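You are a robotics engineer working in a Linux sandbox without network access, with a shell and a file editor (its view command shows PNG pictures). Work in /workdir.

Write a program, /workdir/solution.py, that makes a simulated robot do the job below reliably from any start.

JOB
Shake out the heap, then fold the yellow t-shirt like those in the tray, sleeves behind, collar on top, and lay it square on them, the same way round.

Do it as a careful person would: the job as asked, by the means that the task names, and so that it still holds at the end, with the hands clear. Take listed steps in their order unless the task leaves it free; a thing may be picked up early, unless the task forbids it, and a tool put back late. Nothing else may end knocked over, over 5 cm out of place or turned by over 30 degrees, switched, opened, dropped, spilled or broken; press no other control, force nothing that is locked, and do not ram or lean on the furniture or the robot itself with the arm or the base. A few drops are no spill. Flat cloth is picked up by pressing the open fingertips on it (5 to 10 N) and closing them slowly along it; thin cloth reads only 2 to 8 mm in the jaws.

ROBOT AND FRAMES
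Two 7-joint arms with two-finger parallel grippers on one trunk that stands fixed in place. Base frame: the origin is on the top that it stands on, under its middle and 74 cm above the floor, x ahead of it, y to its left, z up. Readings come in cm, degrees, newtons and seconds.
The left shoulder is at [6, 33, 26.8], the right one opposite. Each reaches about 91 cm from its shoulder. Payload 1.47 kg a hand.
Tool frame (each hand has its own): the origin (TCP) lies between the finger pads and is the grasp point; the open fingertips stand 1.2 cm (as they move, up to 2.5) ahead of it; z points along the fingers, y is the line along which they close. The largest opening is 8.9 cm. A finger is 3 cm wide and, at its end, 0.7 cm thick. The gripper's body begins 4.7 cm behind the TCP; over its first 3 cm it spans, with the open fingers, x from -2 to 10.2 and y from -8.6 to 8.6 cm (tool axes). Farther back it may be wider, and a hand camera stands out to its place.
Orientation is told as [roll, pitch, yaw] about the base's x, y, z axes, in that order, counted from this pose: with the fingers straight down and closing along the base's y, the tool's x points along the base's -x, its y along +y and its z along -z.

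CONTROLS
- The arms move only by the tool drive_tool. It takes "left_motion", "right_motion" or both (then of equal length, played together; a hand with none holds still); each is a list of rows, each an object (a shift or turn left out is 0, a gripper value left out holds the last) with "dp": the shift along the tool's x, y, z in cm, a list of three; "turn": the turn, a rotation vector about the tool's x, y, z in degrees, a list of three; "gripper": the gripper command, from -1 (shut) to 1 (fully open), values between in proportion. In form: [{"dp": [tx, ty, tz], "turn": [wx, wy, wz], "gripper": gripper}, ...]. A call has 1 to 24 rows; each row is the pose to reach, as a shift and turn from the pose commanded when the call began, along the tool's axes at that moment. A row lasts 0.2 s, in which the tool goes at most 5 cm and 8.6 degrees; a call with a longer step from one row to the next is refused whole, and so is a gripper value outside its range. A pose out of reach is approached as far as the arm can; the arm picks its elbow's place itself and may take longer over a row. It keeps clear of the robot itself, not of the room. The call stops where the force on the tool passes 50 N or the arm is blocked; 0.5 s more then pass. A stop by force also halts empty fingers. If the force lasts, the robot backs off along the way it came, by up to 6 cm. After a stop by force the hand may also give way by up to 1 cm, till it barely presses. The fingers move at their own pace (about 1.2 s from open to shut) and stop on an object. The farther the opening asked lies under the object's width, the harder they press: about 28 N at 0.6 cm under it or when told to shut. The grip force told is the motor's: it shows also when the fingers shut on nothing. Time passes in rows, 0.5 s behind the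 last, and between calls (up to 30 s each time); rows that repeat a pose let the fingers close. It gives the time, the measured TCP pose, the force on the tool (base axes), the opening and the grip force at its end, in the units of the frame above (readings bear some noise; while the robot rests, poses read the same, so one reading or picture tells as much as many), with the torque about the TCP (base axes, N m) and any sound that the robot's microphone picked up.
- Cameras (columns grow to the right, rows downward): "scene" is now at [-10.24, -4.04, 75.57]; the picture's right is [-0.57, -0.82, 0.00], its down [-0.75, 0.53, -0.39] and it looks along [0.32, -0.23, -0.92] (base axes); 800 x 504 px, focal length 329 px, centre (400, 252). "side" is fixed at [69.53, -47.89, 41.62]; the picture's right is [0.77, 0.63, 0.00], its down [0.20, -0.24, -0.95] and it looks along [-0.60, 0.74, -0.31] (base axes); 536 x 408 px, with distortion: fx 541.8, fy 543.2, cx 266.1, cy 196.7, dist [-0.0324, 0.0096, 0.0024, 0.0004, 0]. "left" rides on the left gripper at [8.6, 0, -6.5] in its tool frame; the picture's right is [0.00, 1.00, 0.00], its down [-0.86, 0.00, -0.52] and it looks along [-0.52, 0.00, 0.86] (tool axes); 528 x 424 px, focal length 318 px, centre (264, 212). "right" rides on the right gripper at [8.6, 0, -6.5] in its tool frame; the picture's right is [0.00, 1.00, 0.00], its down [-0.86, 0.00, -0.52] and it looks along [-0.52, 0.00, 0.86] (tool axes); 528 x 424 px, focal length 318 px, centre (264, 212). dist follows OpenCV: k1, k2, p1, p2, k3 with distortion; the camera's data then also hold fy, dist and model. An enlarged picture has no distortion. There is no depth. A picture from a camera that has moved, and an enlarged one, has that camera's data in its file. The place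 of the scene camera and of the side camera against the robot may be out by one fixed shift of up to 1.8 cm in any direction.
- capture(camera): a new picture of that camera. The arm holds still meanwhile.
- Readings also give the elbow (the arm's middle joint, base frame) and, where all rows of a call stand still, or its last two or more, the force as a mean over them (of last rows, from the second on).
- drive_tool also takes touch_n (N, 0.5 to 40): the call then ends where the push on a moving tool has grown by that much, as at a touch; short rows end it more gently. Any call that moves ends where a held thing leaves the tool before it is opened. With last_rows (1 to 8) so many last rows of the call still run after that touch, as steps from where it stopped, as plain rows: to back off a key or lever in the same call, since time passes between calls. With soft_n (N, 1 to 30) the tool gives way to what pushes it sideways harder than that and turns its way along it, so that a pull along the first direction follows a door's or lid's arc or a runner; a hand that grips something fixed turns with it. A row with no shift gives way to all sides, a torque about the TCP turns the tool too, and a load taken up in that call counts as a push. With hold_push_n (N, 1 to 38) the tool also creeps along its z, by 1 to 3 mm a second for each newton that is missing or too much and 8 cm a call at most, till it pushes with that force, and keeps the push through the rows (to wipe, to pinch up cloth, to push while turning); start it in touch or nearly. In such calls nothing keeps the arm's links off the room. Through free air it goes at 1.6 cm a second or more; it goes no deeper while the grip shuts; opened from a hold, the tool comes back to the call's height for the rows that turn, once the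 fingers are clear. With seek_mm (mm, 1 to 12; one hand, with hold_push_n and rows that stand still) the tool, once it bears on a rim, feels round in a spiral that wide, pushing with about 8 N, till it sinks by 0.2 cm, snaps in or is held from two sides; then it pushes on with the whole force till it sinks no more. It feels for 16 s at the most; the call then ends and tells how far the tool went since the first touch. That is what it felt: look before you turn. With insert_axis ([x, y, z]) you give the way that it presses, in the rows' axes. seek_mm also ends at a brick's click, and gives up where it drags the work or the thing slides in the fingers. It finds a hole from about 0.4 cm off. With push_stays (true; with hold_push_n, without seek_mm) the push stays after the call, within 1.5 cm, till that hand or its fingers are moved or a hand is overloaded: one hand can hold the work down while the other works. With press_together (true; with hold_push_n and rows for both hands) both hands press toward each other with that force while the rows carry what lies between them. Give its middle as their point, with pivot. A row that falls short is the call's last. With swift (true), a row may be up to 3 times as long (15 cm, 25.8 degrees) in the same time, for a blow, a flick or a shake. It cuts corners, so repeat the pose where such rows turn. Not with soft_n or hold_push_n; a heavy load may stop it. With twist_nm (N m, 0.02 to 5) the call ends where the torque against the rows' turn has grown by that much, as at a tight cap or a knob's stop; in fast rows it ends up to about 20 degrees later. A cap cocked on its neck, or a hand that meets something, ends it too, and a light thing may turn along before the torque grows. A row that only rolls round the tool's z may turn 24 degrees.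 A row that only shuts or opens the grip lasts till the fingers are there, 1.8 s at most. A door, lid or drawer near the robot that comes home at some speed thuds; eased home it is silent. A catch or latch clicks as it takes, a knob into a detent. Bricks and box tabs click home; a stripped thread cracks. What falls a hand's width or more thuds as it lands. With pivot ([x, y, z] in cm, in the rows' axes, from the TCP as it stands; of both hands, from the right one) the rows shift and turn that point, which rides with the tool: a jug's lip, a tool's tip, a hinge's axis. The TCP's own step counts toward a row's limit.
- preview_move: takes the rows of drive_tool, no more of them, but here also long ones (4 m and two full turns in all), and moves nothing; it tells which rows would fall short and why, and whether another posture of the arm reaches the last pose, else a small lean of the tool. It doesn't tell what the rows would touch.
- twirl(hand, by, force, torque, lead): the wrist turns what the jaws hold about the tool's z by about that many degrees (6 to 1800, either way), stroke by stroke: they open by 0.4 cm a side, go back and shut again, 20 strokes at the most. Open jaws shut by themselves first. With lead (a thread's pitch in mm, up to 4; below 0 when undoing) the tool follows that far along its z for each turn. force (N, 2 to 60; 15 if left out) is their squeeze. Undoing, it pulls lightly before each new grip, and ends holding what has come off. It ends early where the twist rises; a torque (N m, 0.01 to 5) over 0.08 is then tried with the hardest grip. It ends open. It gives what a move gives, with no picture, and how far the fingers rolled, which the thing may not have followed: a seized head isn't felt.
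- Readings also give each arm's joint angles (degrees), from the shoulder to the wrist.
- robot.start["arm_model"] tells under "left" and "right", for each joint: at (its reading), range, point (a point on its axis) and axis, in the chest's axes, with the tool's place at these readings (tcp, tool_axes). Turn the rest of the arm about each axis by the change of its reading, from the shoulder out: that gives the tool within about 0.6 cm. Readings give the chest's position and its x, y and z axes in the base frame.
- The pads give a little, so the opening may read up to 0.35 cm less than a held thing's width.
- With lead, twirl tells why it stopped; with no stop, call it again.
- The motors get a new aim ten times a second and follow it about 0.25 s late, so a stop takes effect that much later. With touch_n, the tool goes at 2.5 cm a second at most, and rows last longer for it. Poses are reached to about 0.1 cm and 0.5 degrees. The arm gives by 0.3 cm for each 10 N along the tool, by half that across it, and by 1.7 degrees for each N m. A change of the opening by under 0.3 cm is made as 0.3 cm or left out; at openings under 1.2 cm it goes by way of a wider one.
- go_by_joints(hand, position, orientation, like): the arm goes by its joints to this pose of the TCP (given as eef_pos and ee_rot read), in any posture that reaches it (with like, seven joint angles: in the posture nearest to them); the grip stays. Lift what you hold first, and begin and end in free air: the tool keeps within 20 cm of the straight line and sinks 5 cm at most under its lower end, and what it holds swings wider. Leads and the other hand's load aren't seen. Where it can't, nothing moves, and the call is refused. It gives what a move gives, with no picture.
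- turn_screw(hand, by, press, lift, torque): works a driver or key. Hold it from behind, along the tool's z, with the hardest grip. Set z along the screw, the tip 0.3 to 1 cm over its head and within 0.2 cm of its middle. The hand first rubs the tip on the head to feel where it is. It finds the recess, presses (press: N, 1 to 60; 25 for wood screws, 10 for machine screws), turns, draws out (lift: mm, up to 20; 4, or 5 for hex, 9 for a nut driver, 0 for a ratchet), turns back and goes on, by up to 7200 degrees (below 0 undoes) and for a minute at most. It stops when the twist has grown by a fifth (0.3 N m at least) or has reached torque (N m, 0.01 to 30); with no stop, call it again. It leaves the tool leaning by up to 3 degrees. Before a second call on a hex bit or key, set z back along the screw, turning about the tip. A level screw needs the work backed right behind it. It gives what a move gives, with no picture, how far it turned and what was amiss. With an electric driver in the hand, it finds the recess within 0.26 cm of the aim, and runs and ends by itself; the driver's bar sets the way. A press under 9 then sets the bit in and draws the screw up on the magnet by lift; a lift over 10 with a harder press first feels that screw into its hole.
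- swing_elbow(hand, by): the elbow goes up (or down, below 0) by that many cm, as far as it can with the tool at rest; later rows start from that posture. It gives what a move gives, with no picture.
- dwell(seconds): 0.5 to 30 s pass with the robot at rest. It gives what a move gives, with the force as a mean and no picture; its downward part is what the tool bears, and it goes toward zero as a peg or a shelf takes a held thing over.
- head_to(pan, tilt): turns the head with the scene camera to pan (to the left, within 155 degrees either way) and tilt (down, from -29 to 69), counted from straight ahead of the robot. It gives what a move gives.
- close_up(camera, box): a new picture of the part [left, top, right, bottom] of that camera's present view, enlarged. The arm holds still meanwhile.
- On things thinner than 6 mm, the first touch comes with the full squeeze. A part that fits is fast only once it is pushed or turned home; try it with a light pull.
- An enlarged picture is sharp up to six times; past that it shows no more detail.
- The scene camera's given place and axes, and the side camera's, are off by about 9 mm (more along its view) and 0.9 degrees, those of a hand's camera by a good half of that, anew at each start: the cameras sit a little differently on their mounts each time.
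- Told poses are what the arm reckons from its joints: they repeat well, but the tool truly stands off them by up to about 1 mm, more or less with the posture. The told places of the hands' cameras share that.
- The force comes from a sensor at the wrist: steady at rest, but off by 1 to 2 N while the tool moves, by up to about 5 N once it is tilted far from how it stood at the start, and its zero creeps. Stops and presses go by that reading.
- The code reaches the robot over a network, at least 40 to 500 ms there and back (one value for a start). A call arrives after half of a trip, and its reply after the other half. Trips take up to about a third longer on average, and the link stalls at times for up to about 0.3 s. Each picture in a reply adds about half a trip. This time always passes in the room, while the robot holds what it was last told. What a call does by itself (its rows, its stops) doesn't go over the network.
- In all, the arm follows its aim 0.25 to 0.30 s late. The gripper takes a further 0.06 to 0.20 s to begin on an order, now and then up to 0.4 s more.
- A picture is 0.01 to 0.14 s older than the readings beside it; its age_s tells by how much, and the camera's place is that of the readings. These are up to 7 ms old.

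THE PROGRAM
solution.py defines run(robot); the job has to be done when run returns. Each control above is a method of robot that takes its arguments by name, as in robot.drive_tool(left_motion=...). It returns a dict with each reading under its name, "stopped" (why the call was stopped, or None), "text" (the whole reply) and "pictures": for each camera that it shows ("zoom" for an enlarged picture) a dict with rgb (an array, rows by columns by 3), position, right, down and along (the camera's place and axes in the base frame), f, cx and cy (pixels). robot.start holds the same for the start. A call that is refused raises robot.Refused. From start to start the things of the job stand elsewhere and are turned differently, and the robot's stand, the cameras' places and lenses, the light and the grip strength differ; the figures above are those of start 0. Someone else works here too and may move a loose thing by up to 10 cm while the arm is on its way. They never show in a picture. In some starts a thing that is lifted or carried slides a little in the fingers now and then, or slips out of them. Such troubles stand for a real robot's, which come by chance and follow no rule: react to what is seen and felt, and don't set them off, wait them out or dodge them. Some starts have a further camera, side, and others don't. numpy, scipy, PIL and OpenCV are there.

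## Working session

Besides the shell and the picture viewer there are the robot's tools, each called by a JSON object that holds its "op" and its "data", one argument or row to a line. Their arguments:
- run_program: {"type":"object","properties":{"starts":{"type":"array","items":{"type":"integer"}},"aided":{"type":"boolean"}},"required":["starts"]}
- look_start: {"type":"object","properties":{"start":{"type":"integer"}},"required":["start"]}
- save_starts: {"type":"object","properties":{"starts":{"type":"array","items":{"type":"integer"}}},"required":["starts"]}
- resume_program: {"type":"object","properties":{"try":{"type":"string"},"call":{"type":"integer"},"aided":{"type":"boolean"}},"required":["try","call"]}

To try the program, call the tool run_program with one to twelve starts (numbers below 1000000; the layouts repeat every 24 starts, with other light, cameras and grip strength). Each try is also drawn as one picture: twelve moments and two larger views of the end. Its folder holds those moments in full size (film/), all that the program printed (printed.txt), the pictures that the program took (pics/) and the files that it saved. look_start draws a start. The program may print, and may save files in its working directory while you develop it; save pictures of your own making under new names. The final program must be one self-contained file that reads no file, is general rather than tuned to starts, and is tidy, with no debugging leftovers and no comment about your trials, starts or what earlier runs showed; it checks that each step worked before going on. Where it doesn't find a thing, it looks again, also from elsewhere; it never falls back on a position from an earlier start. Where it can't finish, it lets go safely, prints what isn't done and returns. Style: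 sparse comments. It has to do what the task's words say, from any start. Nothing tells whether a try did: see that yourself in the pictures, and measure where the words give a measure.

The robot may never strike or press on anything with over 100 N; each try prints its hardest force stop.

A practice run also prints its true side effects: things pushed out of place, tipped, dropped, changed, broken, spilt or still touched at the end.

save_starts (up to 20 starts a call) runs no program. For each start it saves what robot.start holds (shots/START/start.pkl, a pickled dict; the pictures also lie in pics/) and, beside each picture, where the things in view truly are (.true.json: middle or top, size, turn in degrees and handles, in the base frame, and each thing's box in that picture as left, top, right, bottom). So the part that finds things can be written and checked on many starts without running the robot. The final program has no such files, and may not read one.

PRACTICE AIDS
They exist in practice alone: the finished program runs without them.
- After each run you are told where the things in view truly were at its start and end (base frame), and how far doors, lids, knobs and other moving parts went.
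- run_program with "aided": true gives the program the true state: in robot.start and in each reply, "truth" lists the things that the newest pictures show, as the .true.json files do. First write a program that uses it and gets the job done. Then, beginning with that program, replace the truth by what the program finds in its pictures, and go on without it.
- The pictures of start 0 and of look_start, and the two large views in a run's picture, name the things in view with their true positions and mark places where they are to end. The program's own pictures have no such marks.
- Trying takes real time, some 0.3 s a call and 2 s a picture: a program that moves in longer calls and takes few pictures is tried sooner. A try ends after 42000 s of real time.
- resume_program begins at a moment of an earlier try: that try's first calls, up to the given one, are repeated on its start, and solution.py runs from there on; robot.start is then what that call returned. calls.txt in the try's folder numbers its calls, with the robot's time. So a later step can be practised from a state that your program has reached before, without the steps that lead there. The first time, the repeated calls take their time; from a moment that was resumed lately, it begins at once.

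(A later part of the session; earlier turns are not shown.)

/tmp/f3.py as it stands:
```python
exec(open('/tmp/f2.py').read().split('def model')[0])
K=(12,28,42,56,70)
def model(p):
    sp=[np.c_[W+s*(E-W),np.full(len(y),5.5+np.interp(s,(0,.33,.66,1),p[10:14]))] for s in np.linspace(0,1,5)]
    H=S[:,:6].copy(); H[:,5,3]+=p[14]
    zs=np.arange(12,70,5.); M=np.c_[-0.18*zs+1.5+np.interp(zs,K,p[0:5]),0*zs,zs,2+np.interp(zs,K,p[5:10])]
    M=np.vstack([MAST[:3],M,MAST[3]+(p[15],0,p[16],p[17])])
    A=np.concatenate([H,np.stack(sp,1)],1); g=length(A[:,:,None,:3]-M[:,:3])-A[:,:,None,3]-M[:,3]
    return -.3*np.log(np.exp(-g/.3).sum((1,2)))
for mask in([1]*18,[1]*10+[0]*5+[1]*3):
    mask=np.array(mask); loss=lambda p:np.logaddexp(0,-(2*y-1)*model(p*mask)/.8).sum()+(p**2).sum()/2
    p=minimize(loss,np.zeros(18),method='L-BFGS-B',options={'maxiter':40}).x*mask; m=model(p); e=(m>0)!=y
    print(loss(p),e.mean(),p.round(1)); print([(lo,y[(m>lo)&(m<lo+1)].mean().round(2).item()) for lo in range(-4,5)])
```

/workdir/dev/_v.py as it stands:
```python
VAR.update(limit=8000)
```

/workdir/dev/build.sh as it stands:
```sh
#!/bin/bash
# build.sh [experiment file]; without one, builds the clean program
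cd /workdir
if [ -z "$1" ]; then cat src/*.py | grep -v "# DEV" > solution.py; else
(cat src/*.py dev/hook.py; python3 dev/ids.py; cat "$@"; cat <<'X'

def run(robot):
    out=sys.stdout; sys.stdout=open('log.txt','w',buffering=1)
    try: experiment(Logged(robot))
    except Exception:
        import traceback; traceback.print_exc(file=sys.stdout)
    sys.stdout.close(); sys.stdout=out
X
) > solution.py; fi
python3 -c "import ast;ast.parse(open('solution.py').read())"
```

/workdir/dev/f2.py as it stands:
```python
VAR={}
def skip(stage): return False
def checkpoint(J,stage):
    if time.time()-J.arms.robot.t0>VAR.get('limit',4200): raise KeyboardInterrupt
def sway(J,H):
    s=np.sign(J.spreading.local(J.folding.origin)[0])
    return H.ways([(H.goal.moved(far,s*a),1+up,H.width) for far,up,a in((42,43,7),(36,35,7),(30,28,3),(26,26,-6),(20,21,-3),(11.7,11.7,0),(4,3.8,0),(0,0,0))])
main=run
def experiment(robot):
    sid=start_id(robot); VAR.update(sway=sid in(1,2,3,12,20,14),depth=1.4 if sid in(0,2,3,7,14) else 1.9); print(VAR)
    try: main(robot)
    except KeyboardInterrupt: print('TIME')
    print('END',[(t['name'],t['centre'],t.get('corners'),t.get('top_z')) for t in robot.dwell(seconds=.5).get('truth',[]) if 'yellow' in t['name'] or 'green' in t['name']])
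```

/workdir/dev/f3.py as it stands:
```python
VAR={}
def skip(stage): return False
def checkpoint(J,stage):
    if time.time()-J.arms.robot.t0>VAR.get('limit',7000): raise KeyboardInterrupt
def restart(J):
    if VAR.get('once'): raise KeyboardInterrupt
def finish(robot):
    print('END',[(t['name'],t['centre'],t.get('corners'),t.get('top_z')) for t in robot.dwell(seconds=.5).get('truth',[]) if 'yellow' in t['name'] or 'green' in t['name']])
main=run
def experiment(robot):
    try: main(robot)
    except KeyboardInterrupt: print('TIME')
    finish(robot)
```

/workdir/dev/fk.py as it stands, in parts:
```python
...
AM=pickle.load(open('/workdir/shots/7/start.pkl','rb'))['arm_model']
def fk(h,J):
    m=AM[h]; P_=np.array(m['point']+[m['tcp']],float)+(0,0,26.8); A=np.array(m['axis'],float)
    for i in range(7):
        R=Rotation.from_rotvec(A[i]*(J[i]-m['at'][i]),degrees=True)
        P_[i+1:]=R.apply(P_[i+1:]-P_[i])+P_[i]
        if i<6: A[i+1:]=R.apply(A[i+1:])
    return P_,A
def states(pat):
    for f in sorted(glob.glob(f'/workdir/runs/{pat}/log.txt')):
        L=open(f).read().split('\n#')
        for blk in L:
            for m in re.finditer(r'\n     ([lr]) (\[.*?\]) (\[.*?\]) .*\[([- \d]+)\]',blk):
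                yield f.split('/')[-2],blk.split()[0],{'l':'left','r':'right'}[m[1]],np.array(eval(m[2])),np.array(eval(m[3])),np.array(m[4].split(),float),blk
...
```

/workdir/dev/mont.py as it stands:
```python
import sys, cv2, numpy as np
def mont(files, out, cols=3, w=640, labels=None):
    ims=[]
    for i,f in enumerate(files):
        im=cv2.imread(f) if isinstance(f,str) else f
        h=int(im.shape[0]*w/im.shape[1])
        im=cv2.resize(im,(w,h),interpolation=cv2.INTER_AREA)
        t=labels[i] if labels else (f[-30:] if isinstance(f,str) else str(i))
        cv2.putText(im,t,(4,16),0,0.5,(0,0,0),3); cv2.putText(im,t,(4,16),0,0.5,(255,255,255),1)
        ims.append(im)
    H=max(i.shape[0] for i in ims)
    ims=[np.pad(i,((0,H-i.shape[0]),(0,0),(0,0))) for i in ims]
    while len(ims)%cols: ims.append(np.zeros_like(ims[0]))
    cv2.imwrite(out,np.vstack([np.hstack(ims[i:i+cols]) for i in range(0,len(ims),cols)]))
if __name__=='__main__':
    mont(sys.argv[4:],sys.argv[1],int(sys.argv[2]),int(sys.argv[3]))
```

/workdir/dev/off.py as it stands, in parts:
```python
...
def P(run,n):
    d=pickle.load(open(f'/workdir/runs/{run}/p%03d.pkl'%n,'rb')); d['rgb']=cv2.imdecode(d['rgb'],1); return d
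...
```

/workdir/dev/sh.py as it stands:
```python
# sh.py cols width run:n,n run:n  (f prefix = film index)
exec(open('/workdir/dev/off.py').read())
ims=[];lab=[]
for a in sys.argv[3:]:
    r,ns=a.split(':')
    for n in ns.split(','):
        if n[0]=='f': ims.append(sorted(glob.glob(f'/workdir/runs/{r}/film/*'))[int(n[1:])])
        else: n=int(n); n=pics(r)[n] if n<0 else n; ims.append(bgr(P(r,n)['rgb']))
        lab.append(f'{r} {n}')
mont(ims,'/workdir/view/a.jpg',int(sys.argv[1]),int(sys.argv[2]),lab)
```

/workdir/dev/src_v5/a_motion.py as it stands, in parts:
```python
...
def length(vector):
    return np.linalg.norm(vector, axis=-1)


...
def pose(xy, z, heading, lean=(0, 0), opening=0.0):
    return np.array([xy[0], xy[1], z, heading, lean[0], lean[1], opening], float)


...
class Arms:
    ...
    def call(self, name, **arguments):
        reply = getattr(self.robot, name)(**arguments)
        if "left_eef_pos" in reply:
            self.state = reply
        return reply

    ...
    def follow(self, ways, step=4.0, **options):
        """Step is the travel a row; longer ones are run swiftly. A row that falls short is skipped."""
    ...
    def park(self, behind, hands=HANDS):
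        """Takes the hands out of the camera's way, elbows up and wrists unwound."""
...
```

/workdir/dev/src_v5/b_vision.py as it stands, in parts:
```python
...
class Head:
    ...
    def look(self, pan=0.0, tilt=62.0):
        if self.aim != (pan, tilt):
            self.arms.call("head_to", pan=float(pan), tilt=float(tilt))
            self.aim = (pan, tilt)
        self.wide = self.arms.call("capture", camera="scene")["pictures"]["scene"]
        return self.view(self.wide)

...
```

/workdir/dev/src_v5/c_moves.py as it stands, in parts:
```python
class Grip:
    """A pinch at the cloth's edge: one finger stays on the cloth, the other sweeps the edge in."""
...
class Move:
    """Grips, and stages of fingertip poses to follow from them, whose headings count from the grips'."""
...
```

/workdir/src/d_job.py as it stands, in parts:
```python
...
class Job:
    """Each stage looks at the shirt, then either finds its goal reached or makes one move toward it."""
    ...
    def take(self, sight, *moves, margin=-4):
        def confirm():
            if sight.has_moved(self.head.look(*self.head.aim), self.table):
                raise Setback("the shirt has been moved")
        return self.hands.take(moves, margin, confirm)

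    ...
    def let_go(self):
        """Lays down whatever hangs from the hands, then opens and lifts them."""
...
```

```bash
cd /workdir; cat dev/off.py; sed -i "s/states('02\[1-9\]\*')/states(sys.argv[1])/" dev/fk.py; python3 dev/fk.py '03*' | head -50; grep -c leant runs/0[23]*/log.txt | grep -v ':0'; python3 dev/sh.py 2 900 035_start299:198,213,228,135
```

```text
import glob, pickle, sys, os
sys.path.insert(0,'/workdir/dev')
for _f in sorted(glob.glob('/workdir/src/*.py')): exec(compile(open(_f).read(),_f,'exec'))
from mont import mont
np.set_printoptions(suppress=True, precision=2, linewidth=200)
def P(run,n):
    d=pickle.load(open(f'/workdir/runs/{run}/p%03d.pkl'%n,'rb')); d['rgb']=cv2.imdecode(d['rgb'],1); return d
def pics(run): return sorted(int(os.path.basename(f)[1:4]) for f in glob.glob(f'/workdir/runs/{run}/p[0-9]*.pkl'))
def bgr(a): return np.ascontiguousarray(a[...,::-1])
8.9 035_start299 250 left [-25.14  -5.34   7.16] [112.  18.  17. 122.  -8.  41. -39.] s 0.70 z 40 lat 8.8 
8.9 030_start6 111 left [-25.09  -7.06   7.25] [120.  20.   8. 119.  -4.  42. -41.] s 0.65 z 41 lat 8.7 
9.0 030_start15 111 left [-27.26  -6.53   7.22] [116.  22.  14. 116.  -8.  43. 136.] s 0.60 z 42 lat 8.8 
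9.2 035_start290 109 left [-24.69  -5.25   7.25] [120.  17.   8. 123.  -4.  40. -25.] s 0.70 z 40 lat 9.0 
9.2 030_start16 97 right [-23.97   7.2   14.49] [123.  15.   7. 111. -10.  60.  34.] s 0.65 z 46 lat -9.2 
9.3 030_start24 321 right [-25.37   7.86   3.42] [ 125.   26.    2.  118.   -2.   37. -142.] s 0.60 z 39 lat -9.0 
9.3 035_start299 235 right [-25.01   4.75   3.46] [114.  22.  15. 124. -10.  34.  40.] s 0.65 z 38 lat -9.2 
9.6 030_start16 95 right [-26.12   6.69   3.37] [121.  25.   8. 119.  -6.  36.  31.] s 0.60 z 39 lat -9.5 
9.7 030_start15 321 left [-27.33  -6.14   7.18] [117.  22.  14. 117.  -7.  42. 136.] s 0.60 z 41 lat 9.6 
9.7 030_start24 313 right [-32.44  10.    13.84] [ 124.   24.    8.  101.    0.   53. -140.] s 0.55 z 46 lat -9.5 
10.1 035_start290 96 right [-24.56   4.88  14.43] [119.  13.  13. 114. -11.  60.  25.] s 0.70 z 46 lat -10.0 
10.2 030_start36 114 left [-25.37  -8.49   7.27] [136.  22.  -9. 116.   4.  42. -50.] s 0.65 z 41 lat 10.0 
10.3 035_start305 109 left [-27.97  -4.06   7.23] [112.  20.  21. 120. -10.  42. -24.] s 0.60 z 42 lat 10.1 
10.5 035_start289 152 right [-20.7    1.49  13.88] [  84.   -4.   44.  138.    0.   39. -138.] s 1.00 z 39 lat -10.4 
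10.5 035_start302 107 left [-25.58  -3.04  14.21] [143.  10. -14. 120.   6.  54. -52.] s 0.75 z 45 lat 10.0 
10.6 035_start290 94 right [-26.43   3.89   3.44] [118.  22.  13. 124.  -8.  34.  23.] s 0.60 z 39 lat -10.4 
10.6 030_start23 138 right [-24.16   8.58  14.09] [ 145.   20.  -18.  106.   -1.   63. -157.] s 0.65 z 46 lat -10.5 
10.6 030_start23 142 right [-23.95   8.51   3.07] [ 140.   29.  -15.  113.   10.   44. -166.] s 0.55 z 40 lat -10.2 
10.6 030_start23 98 right [-25.16  11.14  14.46] [147.  24. -22. 101.   2.  62.  17.] s 0.60 z 46 lat -10.6 
10.6 035_start292 98 right [-25.53   9.12  14.5 ] [142.  20. -14. 105.  -3.  61.  27.] s 0.60 z 47 lat -10.6 
10.7 030_start15 305 right [-25.7    2.84   3.31] [116.  21.  15. 127. -10.  33.  49.] s 0.65 z 38 lat -10.6 
10.8 030_start24 323 right [-23.62   7.88  14.4 ] [ 134.   20.   -3.  104.  -14.   68. -132.] s 0.60 z 47 lat -10.8 
10.8 035_start293 152 right [-22.27   1.41  13.87] [ 151.   -1.  -21.  135.   -4.   41. -141.] s 0.95 z 41 lat -10.7 
10.9 035_start307 99 right [-26.52   7.76  14.48] [134.  19.  -3. 106.  -7.  61.  27.] s 0.60 z 47 lat -10.8 
10.9 030_start6 137 right [-22.27   1.35  13.95] [ 146.   -1.  -16.  135.   -4.   41. -145.] s 0.95 z 41 lat -10.7 
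10.9 030_start15 137 right [-23.18   0.5   14.09] [  60.   -3.   69.  135.   13.   42. -150.] s 0.95 z 41 lat -10.0 
10.9 030_start6 98 right [-22.4    2.68  14.42] [138.   0.  -8. 134.  -9.  39.  41.] s 0.95 z 41 lat -10.8 
10.9 030_start15 152 right [-23.65   0.21  13.96] [ 128.   -1.    2.  135.    9.   41. -144.] s 0.95 z 41 lat -10.2 
10.9 035_start298 98 right [-22.76   4.26  14.51] [129.   6.   2. 125. -12.  49.  44.] s 0.80 z 44 lat -10.9 
11.0 030_start24 264 right [-42.63  17.32  57.25] [138.  12.  -2.  75. -24.  36. -11.] s 0.75 z 63 lat -10.5 
11.0 035_start299 290 right [-22.06   2.77  13.86] [  30.   -6.   98.  133.    7.   41. -153.] s 0.95 z 41 lat -10.7 
11.0 035_start301 99 right [-26.46   7.66  14.27] [135.  19.  -4. 106.  -6.  61.  26.] s 0.60 z 47 lat -10.9 
11.0 035_start309 98 right [-23.46   4.18  14.38] [156.   3. -26. 130.  -6.  40.  32.] s 0.90 z 42 lat -10.9 
11.0 030_start16 110 left [-25.82  -2.67   7.26] [115.  16.  17. 126.  -7.  40. -31.] s 0.70 z 40 lat 10.8 
11.0 035_start298 156 right [-21.01   3.37   2.97] [ 130.   14.   -3.  140.   14.   16. -158.] s 0.85 z 32 lat -9.7 
11.0 035_start295 97 right [-23.95   4.61   3.52] [136.  20.  -8. 126.   4.  33.  35.] s 0.70 z 38 lat -10.7 
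11.0 035_start298 96 right [-25.03   4.18   3.5 ] [126.  21.   4. 125.  -2.  34.  36.] s 0.65 z 38 lat -10.8 
11.0 035_start307 152 right [-25.12   4.77  13.87] [ 143.    8.  -13.  125.    0.   43. -154.] s 0.80 z 43 lat -10.9 
11.1 035_start298 112 left [-25.33  -5.58   7.24] [137.  18.  -8. 121.   4.  41. -48.] s 0.70 z 41 lat 10.8 
11.1 035_start299 103 right [-41.73  15.7   56.97] [130.   8.   8.  80. -28.  37.   1.] s 0.80 z 64 lat -10.6 
11.1 035_start295 154 right [-21.06   2.28  14.04] [  52.   -7.   76.  136.    6.   40. -146.] s 1.00 z 40 lat -11.0 
11.1 035_start289 156 right [-21.06   1.43   3.  ] [ 115.   13.   13.  141.  -27.   21. -114.] s 0.85 z 33 lat -11.0 
11.2 035_start293 112 left [-25.64  -6.73   7.17] [137.  20.  -8. 119.   4.  42. -49.] s 0.65 z 41 lat 10.9 
11.2 035_start290 175 left [-35.99 -12.2   31.97] [139.  32. -10.  59.   5.  90. -24.] s 0.50 z 55 lat 10.9 
11.2 035_start299 237 right [-22.78   4.83  14.33] [138.   7.  -7. 124. -11.  49.  41.] s 0.80 z 44 lat -11.2 
runs/027_start7/log.txt:2
runs/027_start9/log.txt:2
runs/035_start299/log.txt:6
```

View /workdir/view/a.jpg

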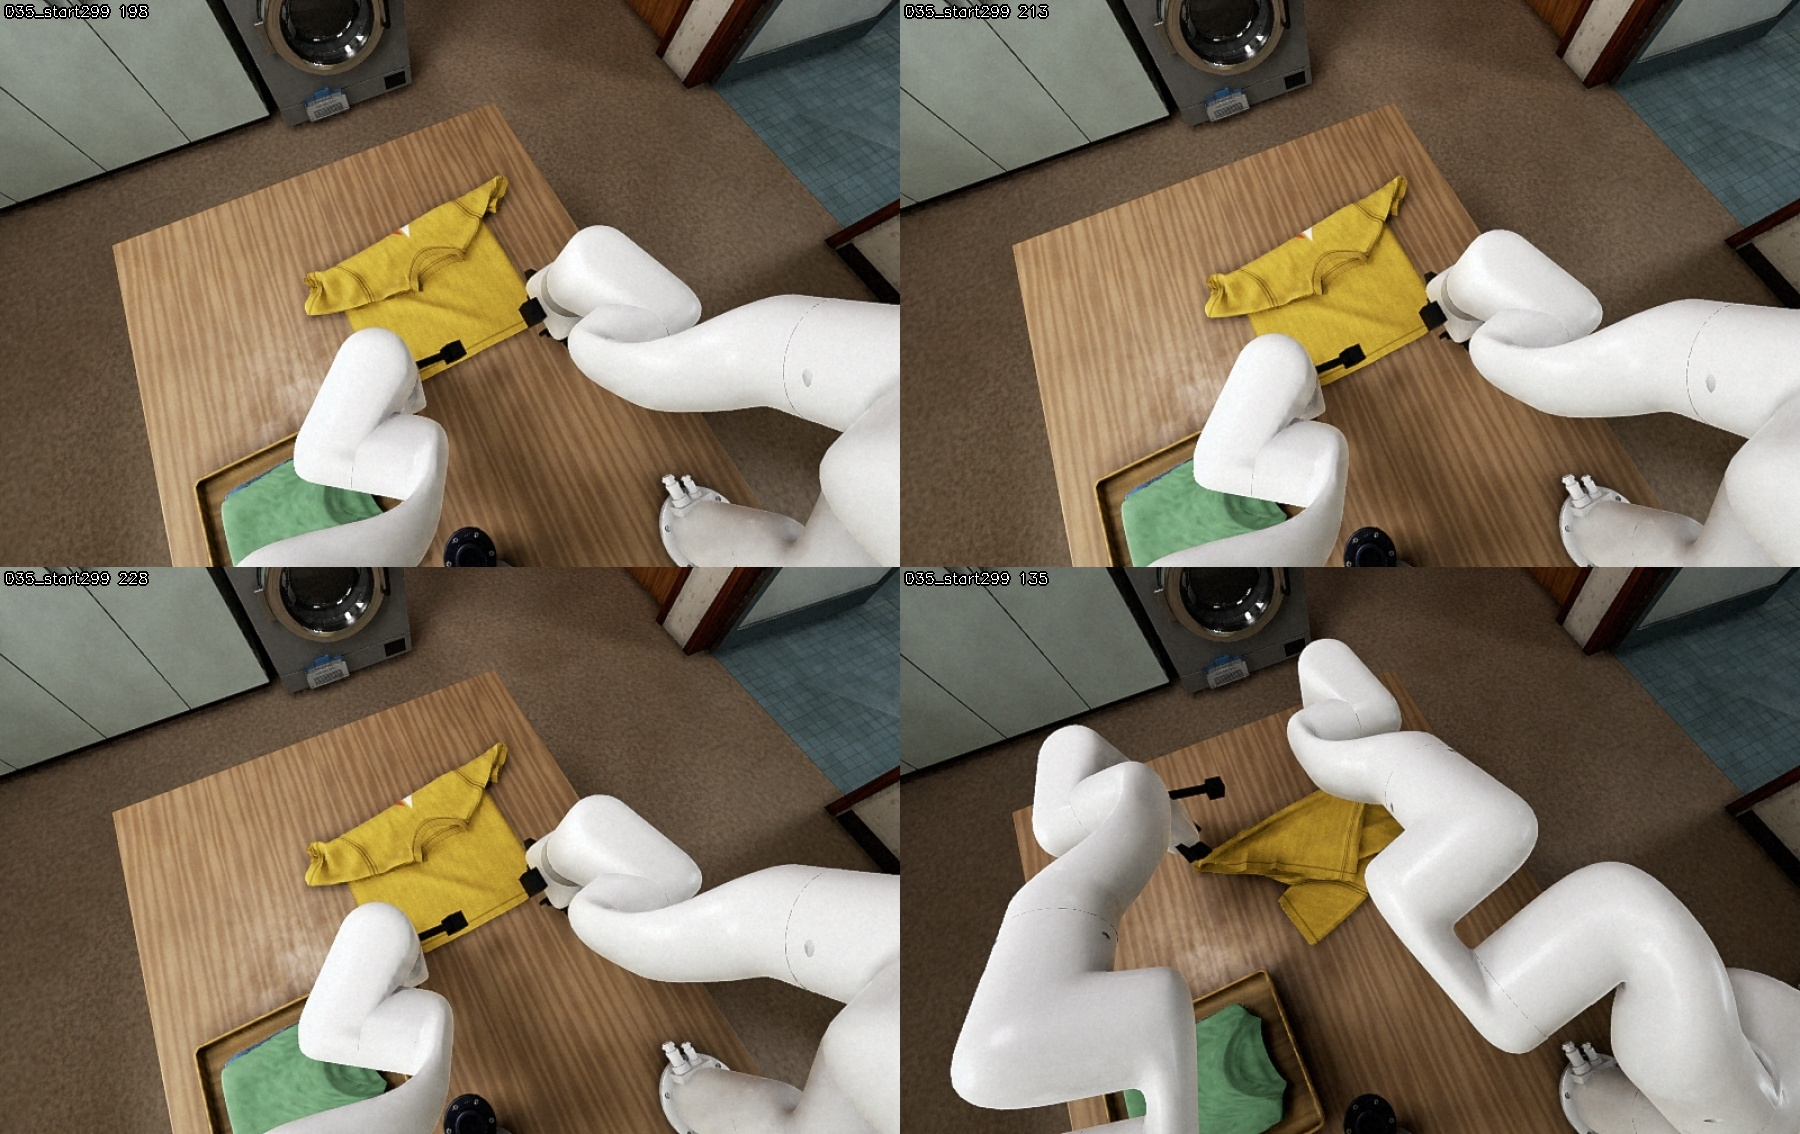

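View /workdir/start0/pics/000_side.png

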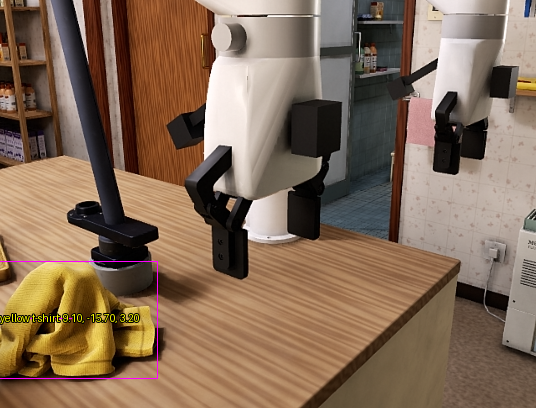

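```bash
cd /workdir; cat > /tmp/c.py <<'E'
__name__='x'
exec(open('/workdir/dev/fk.py').read())
S=list(states('0[23]*'))
J0=np.array([117,27,21,121])
z=np.arange(8,72,1.); mast=np.c_[-(z-8)*0.235,0*z,z]
flag=lambda blk:'LEANT'*('leant' in blk)+'BLOCK'*('blocked' in blk)+'BODY'*("robot's body" in blk)+' push'*('hold_push' in blk)
for r,n,h,p,o,J,blk in sorted([s for s in S if s[2]=='right'],key=lambda s:length(s[5][:4]-J0))[:32]:
    P_,A=fk(h,J); print(r,n,p,J,'elbow',P_[3].round(),P_[4].round(),P_[5].round(),flag(blk))
print()
for r,n,h,p,o,J,blk in S:
    if 'leant' in blk or "robot's body" in blk:
        m=re.findall(r'! (the %s .*|stopped.*%s hand.*body)'%(h,h),blk)
        if m: P_,A=fk(h,J); print(r,n,h,p,J,P_[3].round(),P_[4].round(),m[0][:90])
print(AM['right'])
for n in (8,24,198): 
    try: print(n,P('035_start299',n)['position'])
    except Exception as e: print(e)
E
python3 /tmp/c.py | cut -c1-900 | head -80
```

```text
035_start299 200 [-33.56   0.04   2.72] [118.  27.  21. 121. -12.  31.  56.] elbow [ -4. -18.  51.] [-25.  -4.  27.] [-25.  -4.  27.] LEANTBLOCKBODY push
035_start299 201 [-33.54   0.1    2.81] [118.  27.  21. 121. -12.  31.  56.] elbow [ -4. -18.  51.] [-25.  -4.  27.] [-25.  -4.  27.] BLOCKBODY
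035_start299 215 [-33.37  -0.19   2.69] [117.  27.  22. 122. -14.  31.  58.] elbow [ -4. -18.  51.] [-25.  -4.  26.] [-25.  -4.  26.] LEANTBLOCKBODY push
035_start299 216 [-33.38  -0.17   2.71] [117.  27.  22. 122. -14.  31.  58.] elbow [ -4. -18.  51.] [-25.  -4.  26.] [-25.  -4.  26.] LEANTBLOCKBODY
035_start299 199 [-32.88  -0.14   3.09] [117.  26.  22. 122. -12.  31.  55.] elbow [ -4. -19.  51.] [-25.  -4.  27.] [-25.  -4.  27.] 
035_start299 220 [-33.36  -0.18   2.71] [117.  27.  23. 122. -14.  31.  58.] elbow [ -4. -18.  51.] [-25.  -5.  27.] [-25.  -5.  27.] BLOCKBODY
035_start299 205 [-33.47  -0.01   2.8 ] [120.  27.  20. 120. -14.  34.  58.] elbow [ -4. -19.  51.] [-26.  -4.  27.] [-26.  -4.  27.] LEANTBLOCKBODY
035_start299 230 [-32.62   0.14   2.71] [115.  26.  24. 122. -14.  31.  56.] elbow [ -3. -18.  51.] [-25.  -4.  27.] [-25.  -4.  27.] LEANTBLOCKBODY push
035_start299 214 [-32.17  -0.33   3.08] [115.  25.  23. 124. -13.  31.  56.] elbow [ -3. -19.  51.] [-24.  -4.  27.] [-24.  -4.  27.] 
035_start299 229 [-31.98  -0.05   2.99] [114.  25.  24. 124. -13.  31.  54.] elbow [ -3. -19.  51.] [-24.  -4.  27.] [-24.  -4.  27.] 
035_start299 231 [-34.18  -0.11   2.94] [122.  27.  18. 120.  -9.  32.  53.] elbow [ -5. -19.  51.] [-26.  -4.  27.] [-26.  -4.  27.] 
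035_start299 197 [-32.8   -0.     6.59] [116.  21.  23. 122.  -9.  36.  54.] elbow [ -2. -20.  52.] [-25.  -4.  31.] [-25.  -4.  31.] 
035_start299 212 [-32.24  -0.48   6.53] [114.  20.  25. 123. -10.  36.  54.] elbow [ -2. -21.  53.] [-24.  -4.  31.] [-24.  -4.  31.] 
035_start299 235 [-25.01   4.75   3.46] [114.  22.  15. 124. -10.  34.  40.] elbow [ -2. -19.  52.] [-19.  -0.  28.] [-19.  -0.  28.] 
035_start290 94 [-26.43   3.89   3.44] [118.  22.  13. 124.  -8.  34.  23.] elbow [ -2. -20.  52.] [-21.  -1.  28.] [-21.  -1.  28.] 
030_start15 305 [-25.7    2.84   3.31] [116.  21.  15. 127. -10.  33.  49.] elbow [ -2. -20.  52.] [-20.  -2.  28.] [-20.  -2.  28.] 
035_start299 227 [-32.07  -0.05   6.58] [110.  21.  28. 123. -12.  36.  55.] elbow [ -1. -20.  52.] [-24.  -4.  31.] [-24.  -4.  31.] 
030_start15 301 [-33.55   1.43   3.02] [127.  26.  12. 119.  -5.  32.  54.] elbow [ -5. -20.  51.] [-26.  -4.  28.] [-26.  -4.  28.] 
030_start16 95 [-26.12   6.69   3.37] [121.  25.   8. 119.  -6.  36.  31.] elbow [ -3. -19.  51.] [-21.   1.  28.] [-21.   1.  28.] 
035_start299 195 [-32.97  -0.15  14.  ] [115.  13.  25. 119.  -3.  47.  50.] elbow [ -1. -24.  54.] [-25.  -5.  38.] [-25.  -5.  38.] 
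027_start7 119 [-24.45   2.62   2.69] [108.  20.  22. 131. -22.  28. 153.] elbow [ -0. -20.  53.] [-18.  -3.  27.] [-18.  -3.  27.]  push
027_start0 128 [-30.17   9.23  13.93] [116.  20.  17. 108. -11.  50. 133.] elbow [ -2. -20.  53.] [-24.   2.  38.] [-24.   2.  38.] 
030_start24 262 [-40.06   1.21   2.85] [128.  32.  15. 113. -11.  28. 150.] elbow [ -7. -18.  49.] [-30.  -4.  26.] [-30.  -4.  26.] BLOCK push
035_start309 96 [-25.93   3.98   3.41] [123.  22.   8. 125.  -6.  34.  32.] elbow [ -3. -20.  52.] [-21.  -2.  28.] [-21.  -2.  28.] 
030_start15 302 [-35.73   1.63   2.67] [128.  30.  12. 115.  -5.  33.  55.] elbow [ -7. -19.  50.] [-28.  -3.  26.] [-28.  -3.  26.]  push
030_start24 261 [-39.77   1.01   2.94] [129.  31.  14. 114. -11.  27. 150.] elbow [ -7. -19.  49.] [-30.  -4.  26.] [-30.  -4.  26.] 
027_start1 127 [-30.68   4.17   3.02] [127.  26.   8. 120. -11.  32. 129.] elbow [ -5. -19.  51.] [-24.  -2.  27.] [-24.  -2.  27.] 
035_start290 172 [-44.51  -6.76   2.87] [132.  32.  20. 116. -22.  24.  55.] elbow [ -9. -20.  49.] [-33. -10.  25.] [-33. -10.  25.] 
030_start15 95 [-25.53   2.61   3.49] [124.  20.   8. 127.  -4.  34.  45.] elbow [ -3. -21.  53.] [-21.  -3.  28.] [-21.  -3.  28.] 
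035_start290 96 [-24.56   4.88  14.43] [119.  13.  13. 114. -11.  60.  25.] elbow [ -1. -23.  54.] [-23.   0.  40.] [-23.   0.  40.] 
027_start7 117 [-24.55   0.49   3.1 ] [109.  18.  23. 134. -22.  28. 155.] elbow [ -0. -21.  53.] [-18.  -5.  27.] [-18.  -5.  27.] 
035_start289 96 [-24.91   2.42   3.69] [123.  19.   8. 128.  -5.  33.  38.] elbow [ -2. -21.  53.] [-20.  -3.  28.] [-20.  -3.  28.] 

027_start0 132 right [-30.33   9.31   2.64] [140.  32.  -9. 111.   4.  35. 124.] [ -9. -20.  49.] [-25.   2.  26.] stopped in row 4 (right hand): the arm was blocked (arm near the robot's body
027_start1 129 right [-31.05   5.35   2.75] [131.  27.   4. 118.  -7.  32. 126.] [ -6. -20.  51.] [-25.  -2.  27.] stopped in row 7 (right hand): the arm was blocked (arm near the robot's body
027_start7 102 right [-30.74   5.9    2.69] [130.  28.   3. 117.   2.  32.  49.] [ -6. -19.  50.] [-24.  -0.  27.] the right forearm leant on something, up to 17 N
027_start7 103 right [-42.48   4.56  51.92] [142.  17.   6.  56. -14.  82.  63.] [ -5. -25.  53.] [-30.  -8.  71.] the right forearm leant on something, up to 26 N
027_start9 53 right [ -8.91 -46.96  25.1 ] [  66. -116.   43.  134.    7.  168.   56.] [ -9. -57.  17.] [-25. -43.  45.] the right upper arm leant on something, up to 7 N
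027_start9 54 right [ -8.89 -47.16  24.84] [122. -65.  43. 147.  45. 127. 137.] [ 16. -56.  43.] [-14. -40.  49.] the right upper arm leant on something, up to 25 N
035_start299 139 right [-23.95  14.09  52.16] [119.  15.  28.  61. -47.  99. -51.] [ -2. -24.  54.] [-27.  -5.  71.] the right forearm leant on something, up to 19 N
035_start299 200 right [-33.56   0.04   2.72] [118.  27.  21. 121. -12.  31.  56.] [ -4. -18.  51.] [-25.  -4.  27.] the right forearm leant on something, up to 51 N
035_start299 201 right [-33.54   0.1    2.81] [118.  27.  21. 121. -12.  31.  56.] [ -4. -18.  51.] [-25.  -4.  27.] stopped in row 1 (right hand): the arm was blocked (forearm on the robot's body
035_start299 205 right [-33.47  -0.01   2.8 ] [120.  27.  20. 120. -14.  34.  58.] [ -4. -19.  51.] [-26.  -4.  27.] the right forearm leant on something, up to 20 N
035_start299 215 right [-33.37  -0.19   2.69] [117.  27.  22. 122. -14.  31.  58.] [ -4. -18.  51.] [-25.  -4.  26.] the right forearm leant on something, up to 50 N
035_start299 216 right [-33.38  -0.17   2.71] [117.  27.  22. 122. -14.  31.  58.] [ -4. -18.  51.] [-25.  -4.  26.] the right forearm leant on something, up to 25 N
035_start299 220 right [-33.36  -0.18   2.71] [117.  27.  23. 122. -14.  31.  58.] [ -4. -18.  51.] [-25.  -5.  27.] stopped in row 1 (right hand): the arm was blocked (arm near the robot's body
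035_start299 230 right [-32.62   0.14   2.71] [115.  26.  24. 122. -14.  31.  56.] [ -3. -18.  51.] [-25.  -4.  27.] the right forearm leant on something, up to 51 N
{'at': [56.45, -11.03, -27.4, 118.56, -5.37, 71.29, -148.85], 'range': [[-175.0, 175.0], [-116.0, 118.0], [-175.0, 175.0], [-3.0, 181.0], [-175.0, 175.0], [-95.0, 178.0], [-175.0, 175.0]], 'point': [[6.0, -33.0, 0.0], [6.0, -33.0, 0.0], [2.9, -37.67, 28.76], [7.44, -35.19, 29.65], [37.69, -17.73, 26.0], [37.69, -17.73, 26.0], [44.2, -13.79, 16.31]], 'axis': [[0.0, 0.0, 1.0], [-0.8334, 0.5527, 0.0], [-0.1057, -0.1594, 0.9815], [-0.4902, 0.8672, 0.0881], [0.8105, 0.4906, -0.3201], [-0.518, 0.8554, -0.0006], [0.001, -0.0001, -1.0]], 'slides': [False, False, False, False, False, False, False], 'tcp': [44.21, -13.79, 1.33], 'tool_axes': [[-1.0, -0.0009, -0.001], [-0.0009, 1.0, -0.0001], [0.001, -0.0001, -1.0]]}
8 [-22.08   2.86  75.35]
24 [-22.07  -2.88  75.35]
198 [-22.08   2.86  75.35]
```

```bash
cd /workdir; cat > dev/x3.py <<'E'
def experiment(robot):
    J=Job(robot); A=J.arms; H=J.hands
    A.park(False); A.park(True)
    def trial(tag,aim,xy=(-33.2,-0.1),both=False):
        print('TRIAL',tag)
        J.head.look(*aim)
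        g=Grip(xy,(1,0)); g.headings=lambda h:[90.]
        G={'right':g}
        if both: G['left']=Grip((-33.7,25.8),(1,0)); G['left'].headings=lambda h:[-270.]
        try: H.take([Move(G)],-4)
        except Setback as e: print('SB',e)
        J.head.look(*aim)
        J.let_go(); A.park(True)
    trial('both155',(155,69),both=True)
    trial('155',(155,69))
    trial('0',(0,62))
    trial('-155',(-155,69))
E
echo "" > dev/_v.py; dev/build.sh dev/f3.py dev/x3.py
```

```text
(no output)
```

{"op": "run_program", "data": {
  "starts": [299],
  "aided": true
}}

```text
start 299: the program ran to its end; ended at 86 s after 50 calls; force stops 0; side effects: none; picture: runs/036_start299/film.png
truly, at the start (base frame, cm): yellow t-shirt middle [14.1, -15.7, 3.2], its own corners (two of the hem, then the upper outer ends) [[14.5, -23.6, 0.1], [13.6, -16.4, 0.1], [23.9, -10.8, 0.1], [6.4, -21.2, 0.1]], the middle of its top edge [16.3, -7.3, 0.5], 20% lying open
truly, at the end (base frame, cm): yellow t-shirt middle [14.1, -15.7, 3.2], its own corners (two of the hem, then the upper outer ends) [[14.5, -23.6, 0.1], [13.6, -16.4, 0.1], [23.9, -10.8, 0.1], [6.4, -21.2, 0.1]], the middle of its top edge [16.3, -7.3, 0.5], 20% lying open; folded green t-shirt middle [-21.1, -20.5, 3.6], turned 2.0 degrees; folded blue t-shirt middle [-21.5, -20.7, 1.5], turned -1.0 degrees; clothes tray middle [-21.4, -20.8, 1.3], turned -90.0 degrees
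```

```bash
cd /workdir; f=$(ls -d runs/*|tail -1)/log.txt; grep -A5 'TRIAL\|touch_n\|hold_push' $f | grep -v '^     T\|stops so far\|^--\|capture\|preview' | cut -c1-200 | sed 's/  */ /g' | head -90
```

```text
TRIAL both155
#6 head_to [] {'pan': 155.0, 'tilt': 69.0} T48 t 17.4 
take margin 4.148402356454486 {'r': array([-33. , -0.1, 3.1, 90. , 4. , 0. , 4.3]), 'l': array([ -33.5, 25.4, 3. , -270. , 4. , -9. , 4.3])}
#9 drive_tool [6] {'swift': True} T56 t 20.6 
#11 drive_tool [3] {'touch_n': 12} T66 t 25.6 
 l [-33.51, 25.43, 3.06] [-4.3, 9.2, -90.2] [0.0, 0.0, -0.1] 4.24 0.1 [ 146 10 20 144 16 25 -118]
 r [-32.96, -0.07, 2.96] [-4.0, 0.3, -89.9] [0.0, 0.0, 0.2] 4.12 0.0 [133 24 6 123 0 30 49]
#12 drive_tool [8] {'hold_push_n': 6} T71 t 28.0 
 l [-35.67, 25.47, 2.71] [-3.9, 9.2, -90.0] [0.0, -0.1, 0.3] 0.0 19.5 [ 146 14 20 140 12 26 -115]
 r [-35.19, -0.25, 2.45] [-3.6, 0.2, -90.1] [-0.1, -0.1, 0.8] 0.0 20.8 [134 27 6 118 -2 32 52]
SB the cloth is not in the fingers
TRIAL 155
take margin 5.81557035446167 {'r': array([-33. , -0.1, 3.1, 90. , 4. , 0. , 4.3])}
#21 drive_tool [6] {'swift': True} T95 t 38.7 
 r [-33.06, -0.32, 13.94] [-3.7, -0.7, -89.7] [-0.7, 0.1, 0.5] 4.28 0.0 [129 12 10 118 1 48 48]
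#23 drive_tool [2] {'touch_n': 12} T102 t 42.1 
 r [-32.94, -0.09, 2.91] [-4.1, 0.3, -90.2] [-0.1, 0.2, 0.3] 4.28 0.0 [133 24 6 123 0 30 49]
#24 drive_tool [8] {'hold_push_n': 6} T108 t 44.5 
 r [-35.09, -0.11, 2.45] [-3.5, 0.1, -89.9] [2.1, 0.2, 3.1] 0.0 18.8 [134 27 6 118 -1 32 51]
SB the cloth is not in the fingers
#27 drive_tool [6] {} T115 t 47.7 
TRIAL 0
#29 head_to [] {'pan': 0.0, 'tilt': 62.0} T125 t 52.9 
take margin 5.81557035446167 {'r': array([-33. , -0.1, 3.1, 90. , 4. , 0. , 4.3])}
#32 drive_tool [6] {'swift': True} T134 t 55.9 
#34 drive_tool [2] {'touch_n': 12} T144 t 59.3 
 r [-33.01, -0.06, 3.11] [-3.9, -0.1, -90.0] [-0.1, 0.0, -0.1] 4.28 0.1 [133 24 6 122 0 31 48]
#35 drive_tool [8] {'hold_push_n': 6} T152 t 61.8 
 r [-35.19, -0.13, 2.47] [-4.1, 0.0, -90.0] [0.1, 0.3, 0.1] 0.0 20.0 [134 27 6 119 0 31 50]
SB the cloth is not in the fingers
#38 drive_tool [6] {} T159 t 64.8 
TRIAL -155
#40 head_to [] {'pan': -155.0, 'tilt': 69.0} T168 t 70.0 
take margin 5.81557035446167 {'r': array([-33. , -0.1, 3.1, 90. , 4. , 0. , 4.3])}
#43 drive_tool [6] {'swift': True} T179 t 73.5 
#45 drive_tool [2] {'touch_n': 12} T193 t 78.4 
 r [-33.02, -0.1, 3.01] [-4.1, -0.1, -90.2] [-0.1, 0.0, 0.1] 4.32 0.0 [132 24 8 122 0 31 49]
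#46 drive_tool [8] {'hold_push_n': 6} T199 t 80.9 
 r [-35.16, -0.16, 2.45] [-3.9, 0.1, -90.0] [-0.3, -0.6, 1.2] 0.0 17.9 [134 27 7 118 -2 32 52]
SB the cloth is not in the fingers
#49 drive_tool [6] {} T210 t 83.9 
```

```bash
cd /workdir; cat > dev/x3.py <<'E'
def experiment(robot):
    J=Job(robot); A=J.arms; H=J.hands
    A.park(False); A.park(True)
    def trial(tag,aim,x,y,like,opt):
        print('TRIAL',tag)
        J.head.look(*aim)
        try:
            A.follow({'right':[pose((-28,-10),16,90,opening=4.3)]})
            A.call('go_by_joints',hand='right',position=[x,y,10.],orientation=[-4.,0,-90.],like=like)
            A.follow({'right':[pose((x,y),3.0,90,(4,0),4.3)]},2.)
            for k in range(1,9):
                A.follow({'right':[pose((x-k*.8+.4,y),2.9,90,(4,0),4.3),pose((x-k*.8,y),2.9,90,(4,0),4.3)]},**opt)
        except (Setback,robot.Refused) as e: print('SB',e)
        J.head.look(*aim); A.call('capture',camera='left')
        try: A.follow({'right':[pose((x+1,y-2),12,90,(4,0),4.3)]})
        except Setback as e: print('SB',e)
    A.follow({'left':[pose((-35,25),30,-150,(-10,60),8)]})
    L=[110.,17.,27.,122.,-9.,40.,54.]
    trial('155',(155,69),-30.,0.,L,dict(hold_push_n=6))
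    trial('0',(0,62),-30.,0.,L,dict(hold_push_n=6))
    trial('155plain',(155,69),-30.,0.,L,{})
    trial('155 y6',(155,69),-28.,6.,[128.,20.,3.,117.,2.,40.,49.],dict(hold_push_n=6))
    trial('0 y6',(0,62),-28.,6.,[128.,20.,3.,117.,2.,40.,49.],dict(hold_push_n=6))
E
dev/build.sh dev/f3.py dev/x3.py
```

```text
(no output)
```

{"op": "run_program", "data": {
  "starts": [299],
  "aided": true
}}

```text
start 299: the program ran to its end; ended at 124 s after 81 calls; force stops 0; side effects: none; picture: runs/037_start299/film.png
truly, at the start (base frame, cm): yellow t-shirt middle [14.1, -15.7, 3.2], its own corners (two of the hem, then the upper outer ends) [[14.5, -23.6, 0.1], [13.6, -16.4, 0.1], [23.9, -10.8, 0.1], [6.4, -21.2, 0.1]], the middle of its top edge [16.3, -7.3, 0.5], 20% lying open
truly, at the end (base frame, cm): yellow t-shirt middle [14.1, -15.7, 3.2], its own corners (two of the hem, then the upper outer ends) [[14.5, -23.6, 0.1], [13.6, -16.4, 0.1], [23.9, -10.8, 0.1], [6.4, -21.2, 0.1]], the middle of its top edge [16.3, -7.3, 0.5], 20% lying open; folded green t-shirt middle [-21.1, -20.5, 3.6], turned 2.0 degrees; folded blue t-shirt middle [-21.5, -20.7, 1.5], turned -1.0 degrees; clothes tray middle [-21.4, -20.8, 1.3], turned -90.0 degrees
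```

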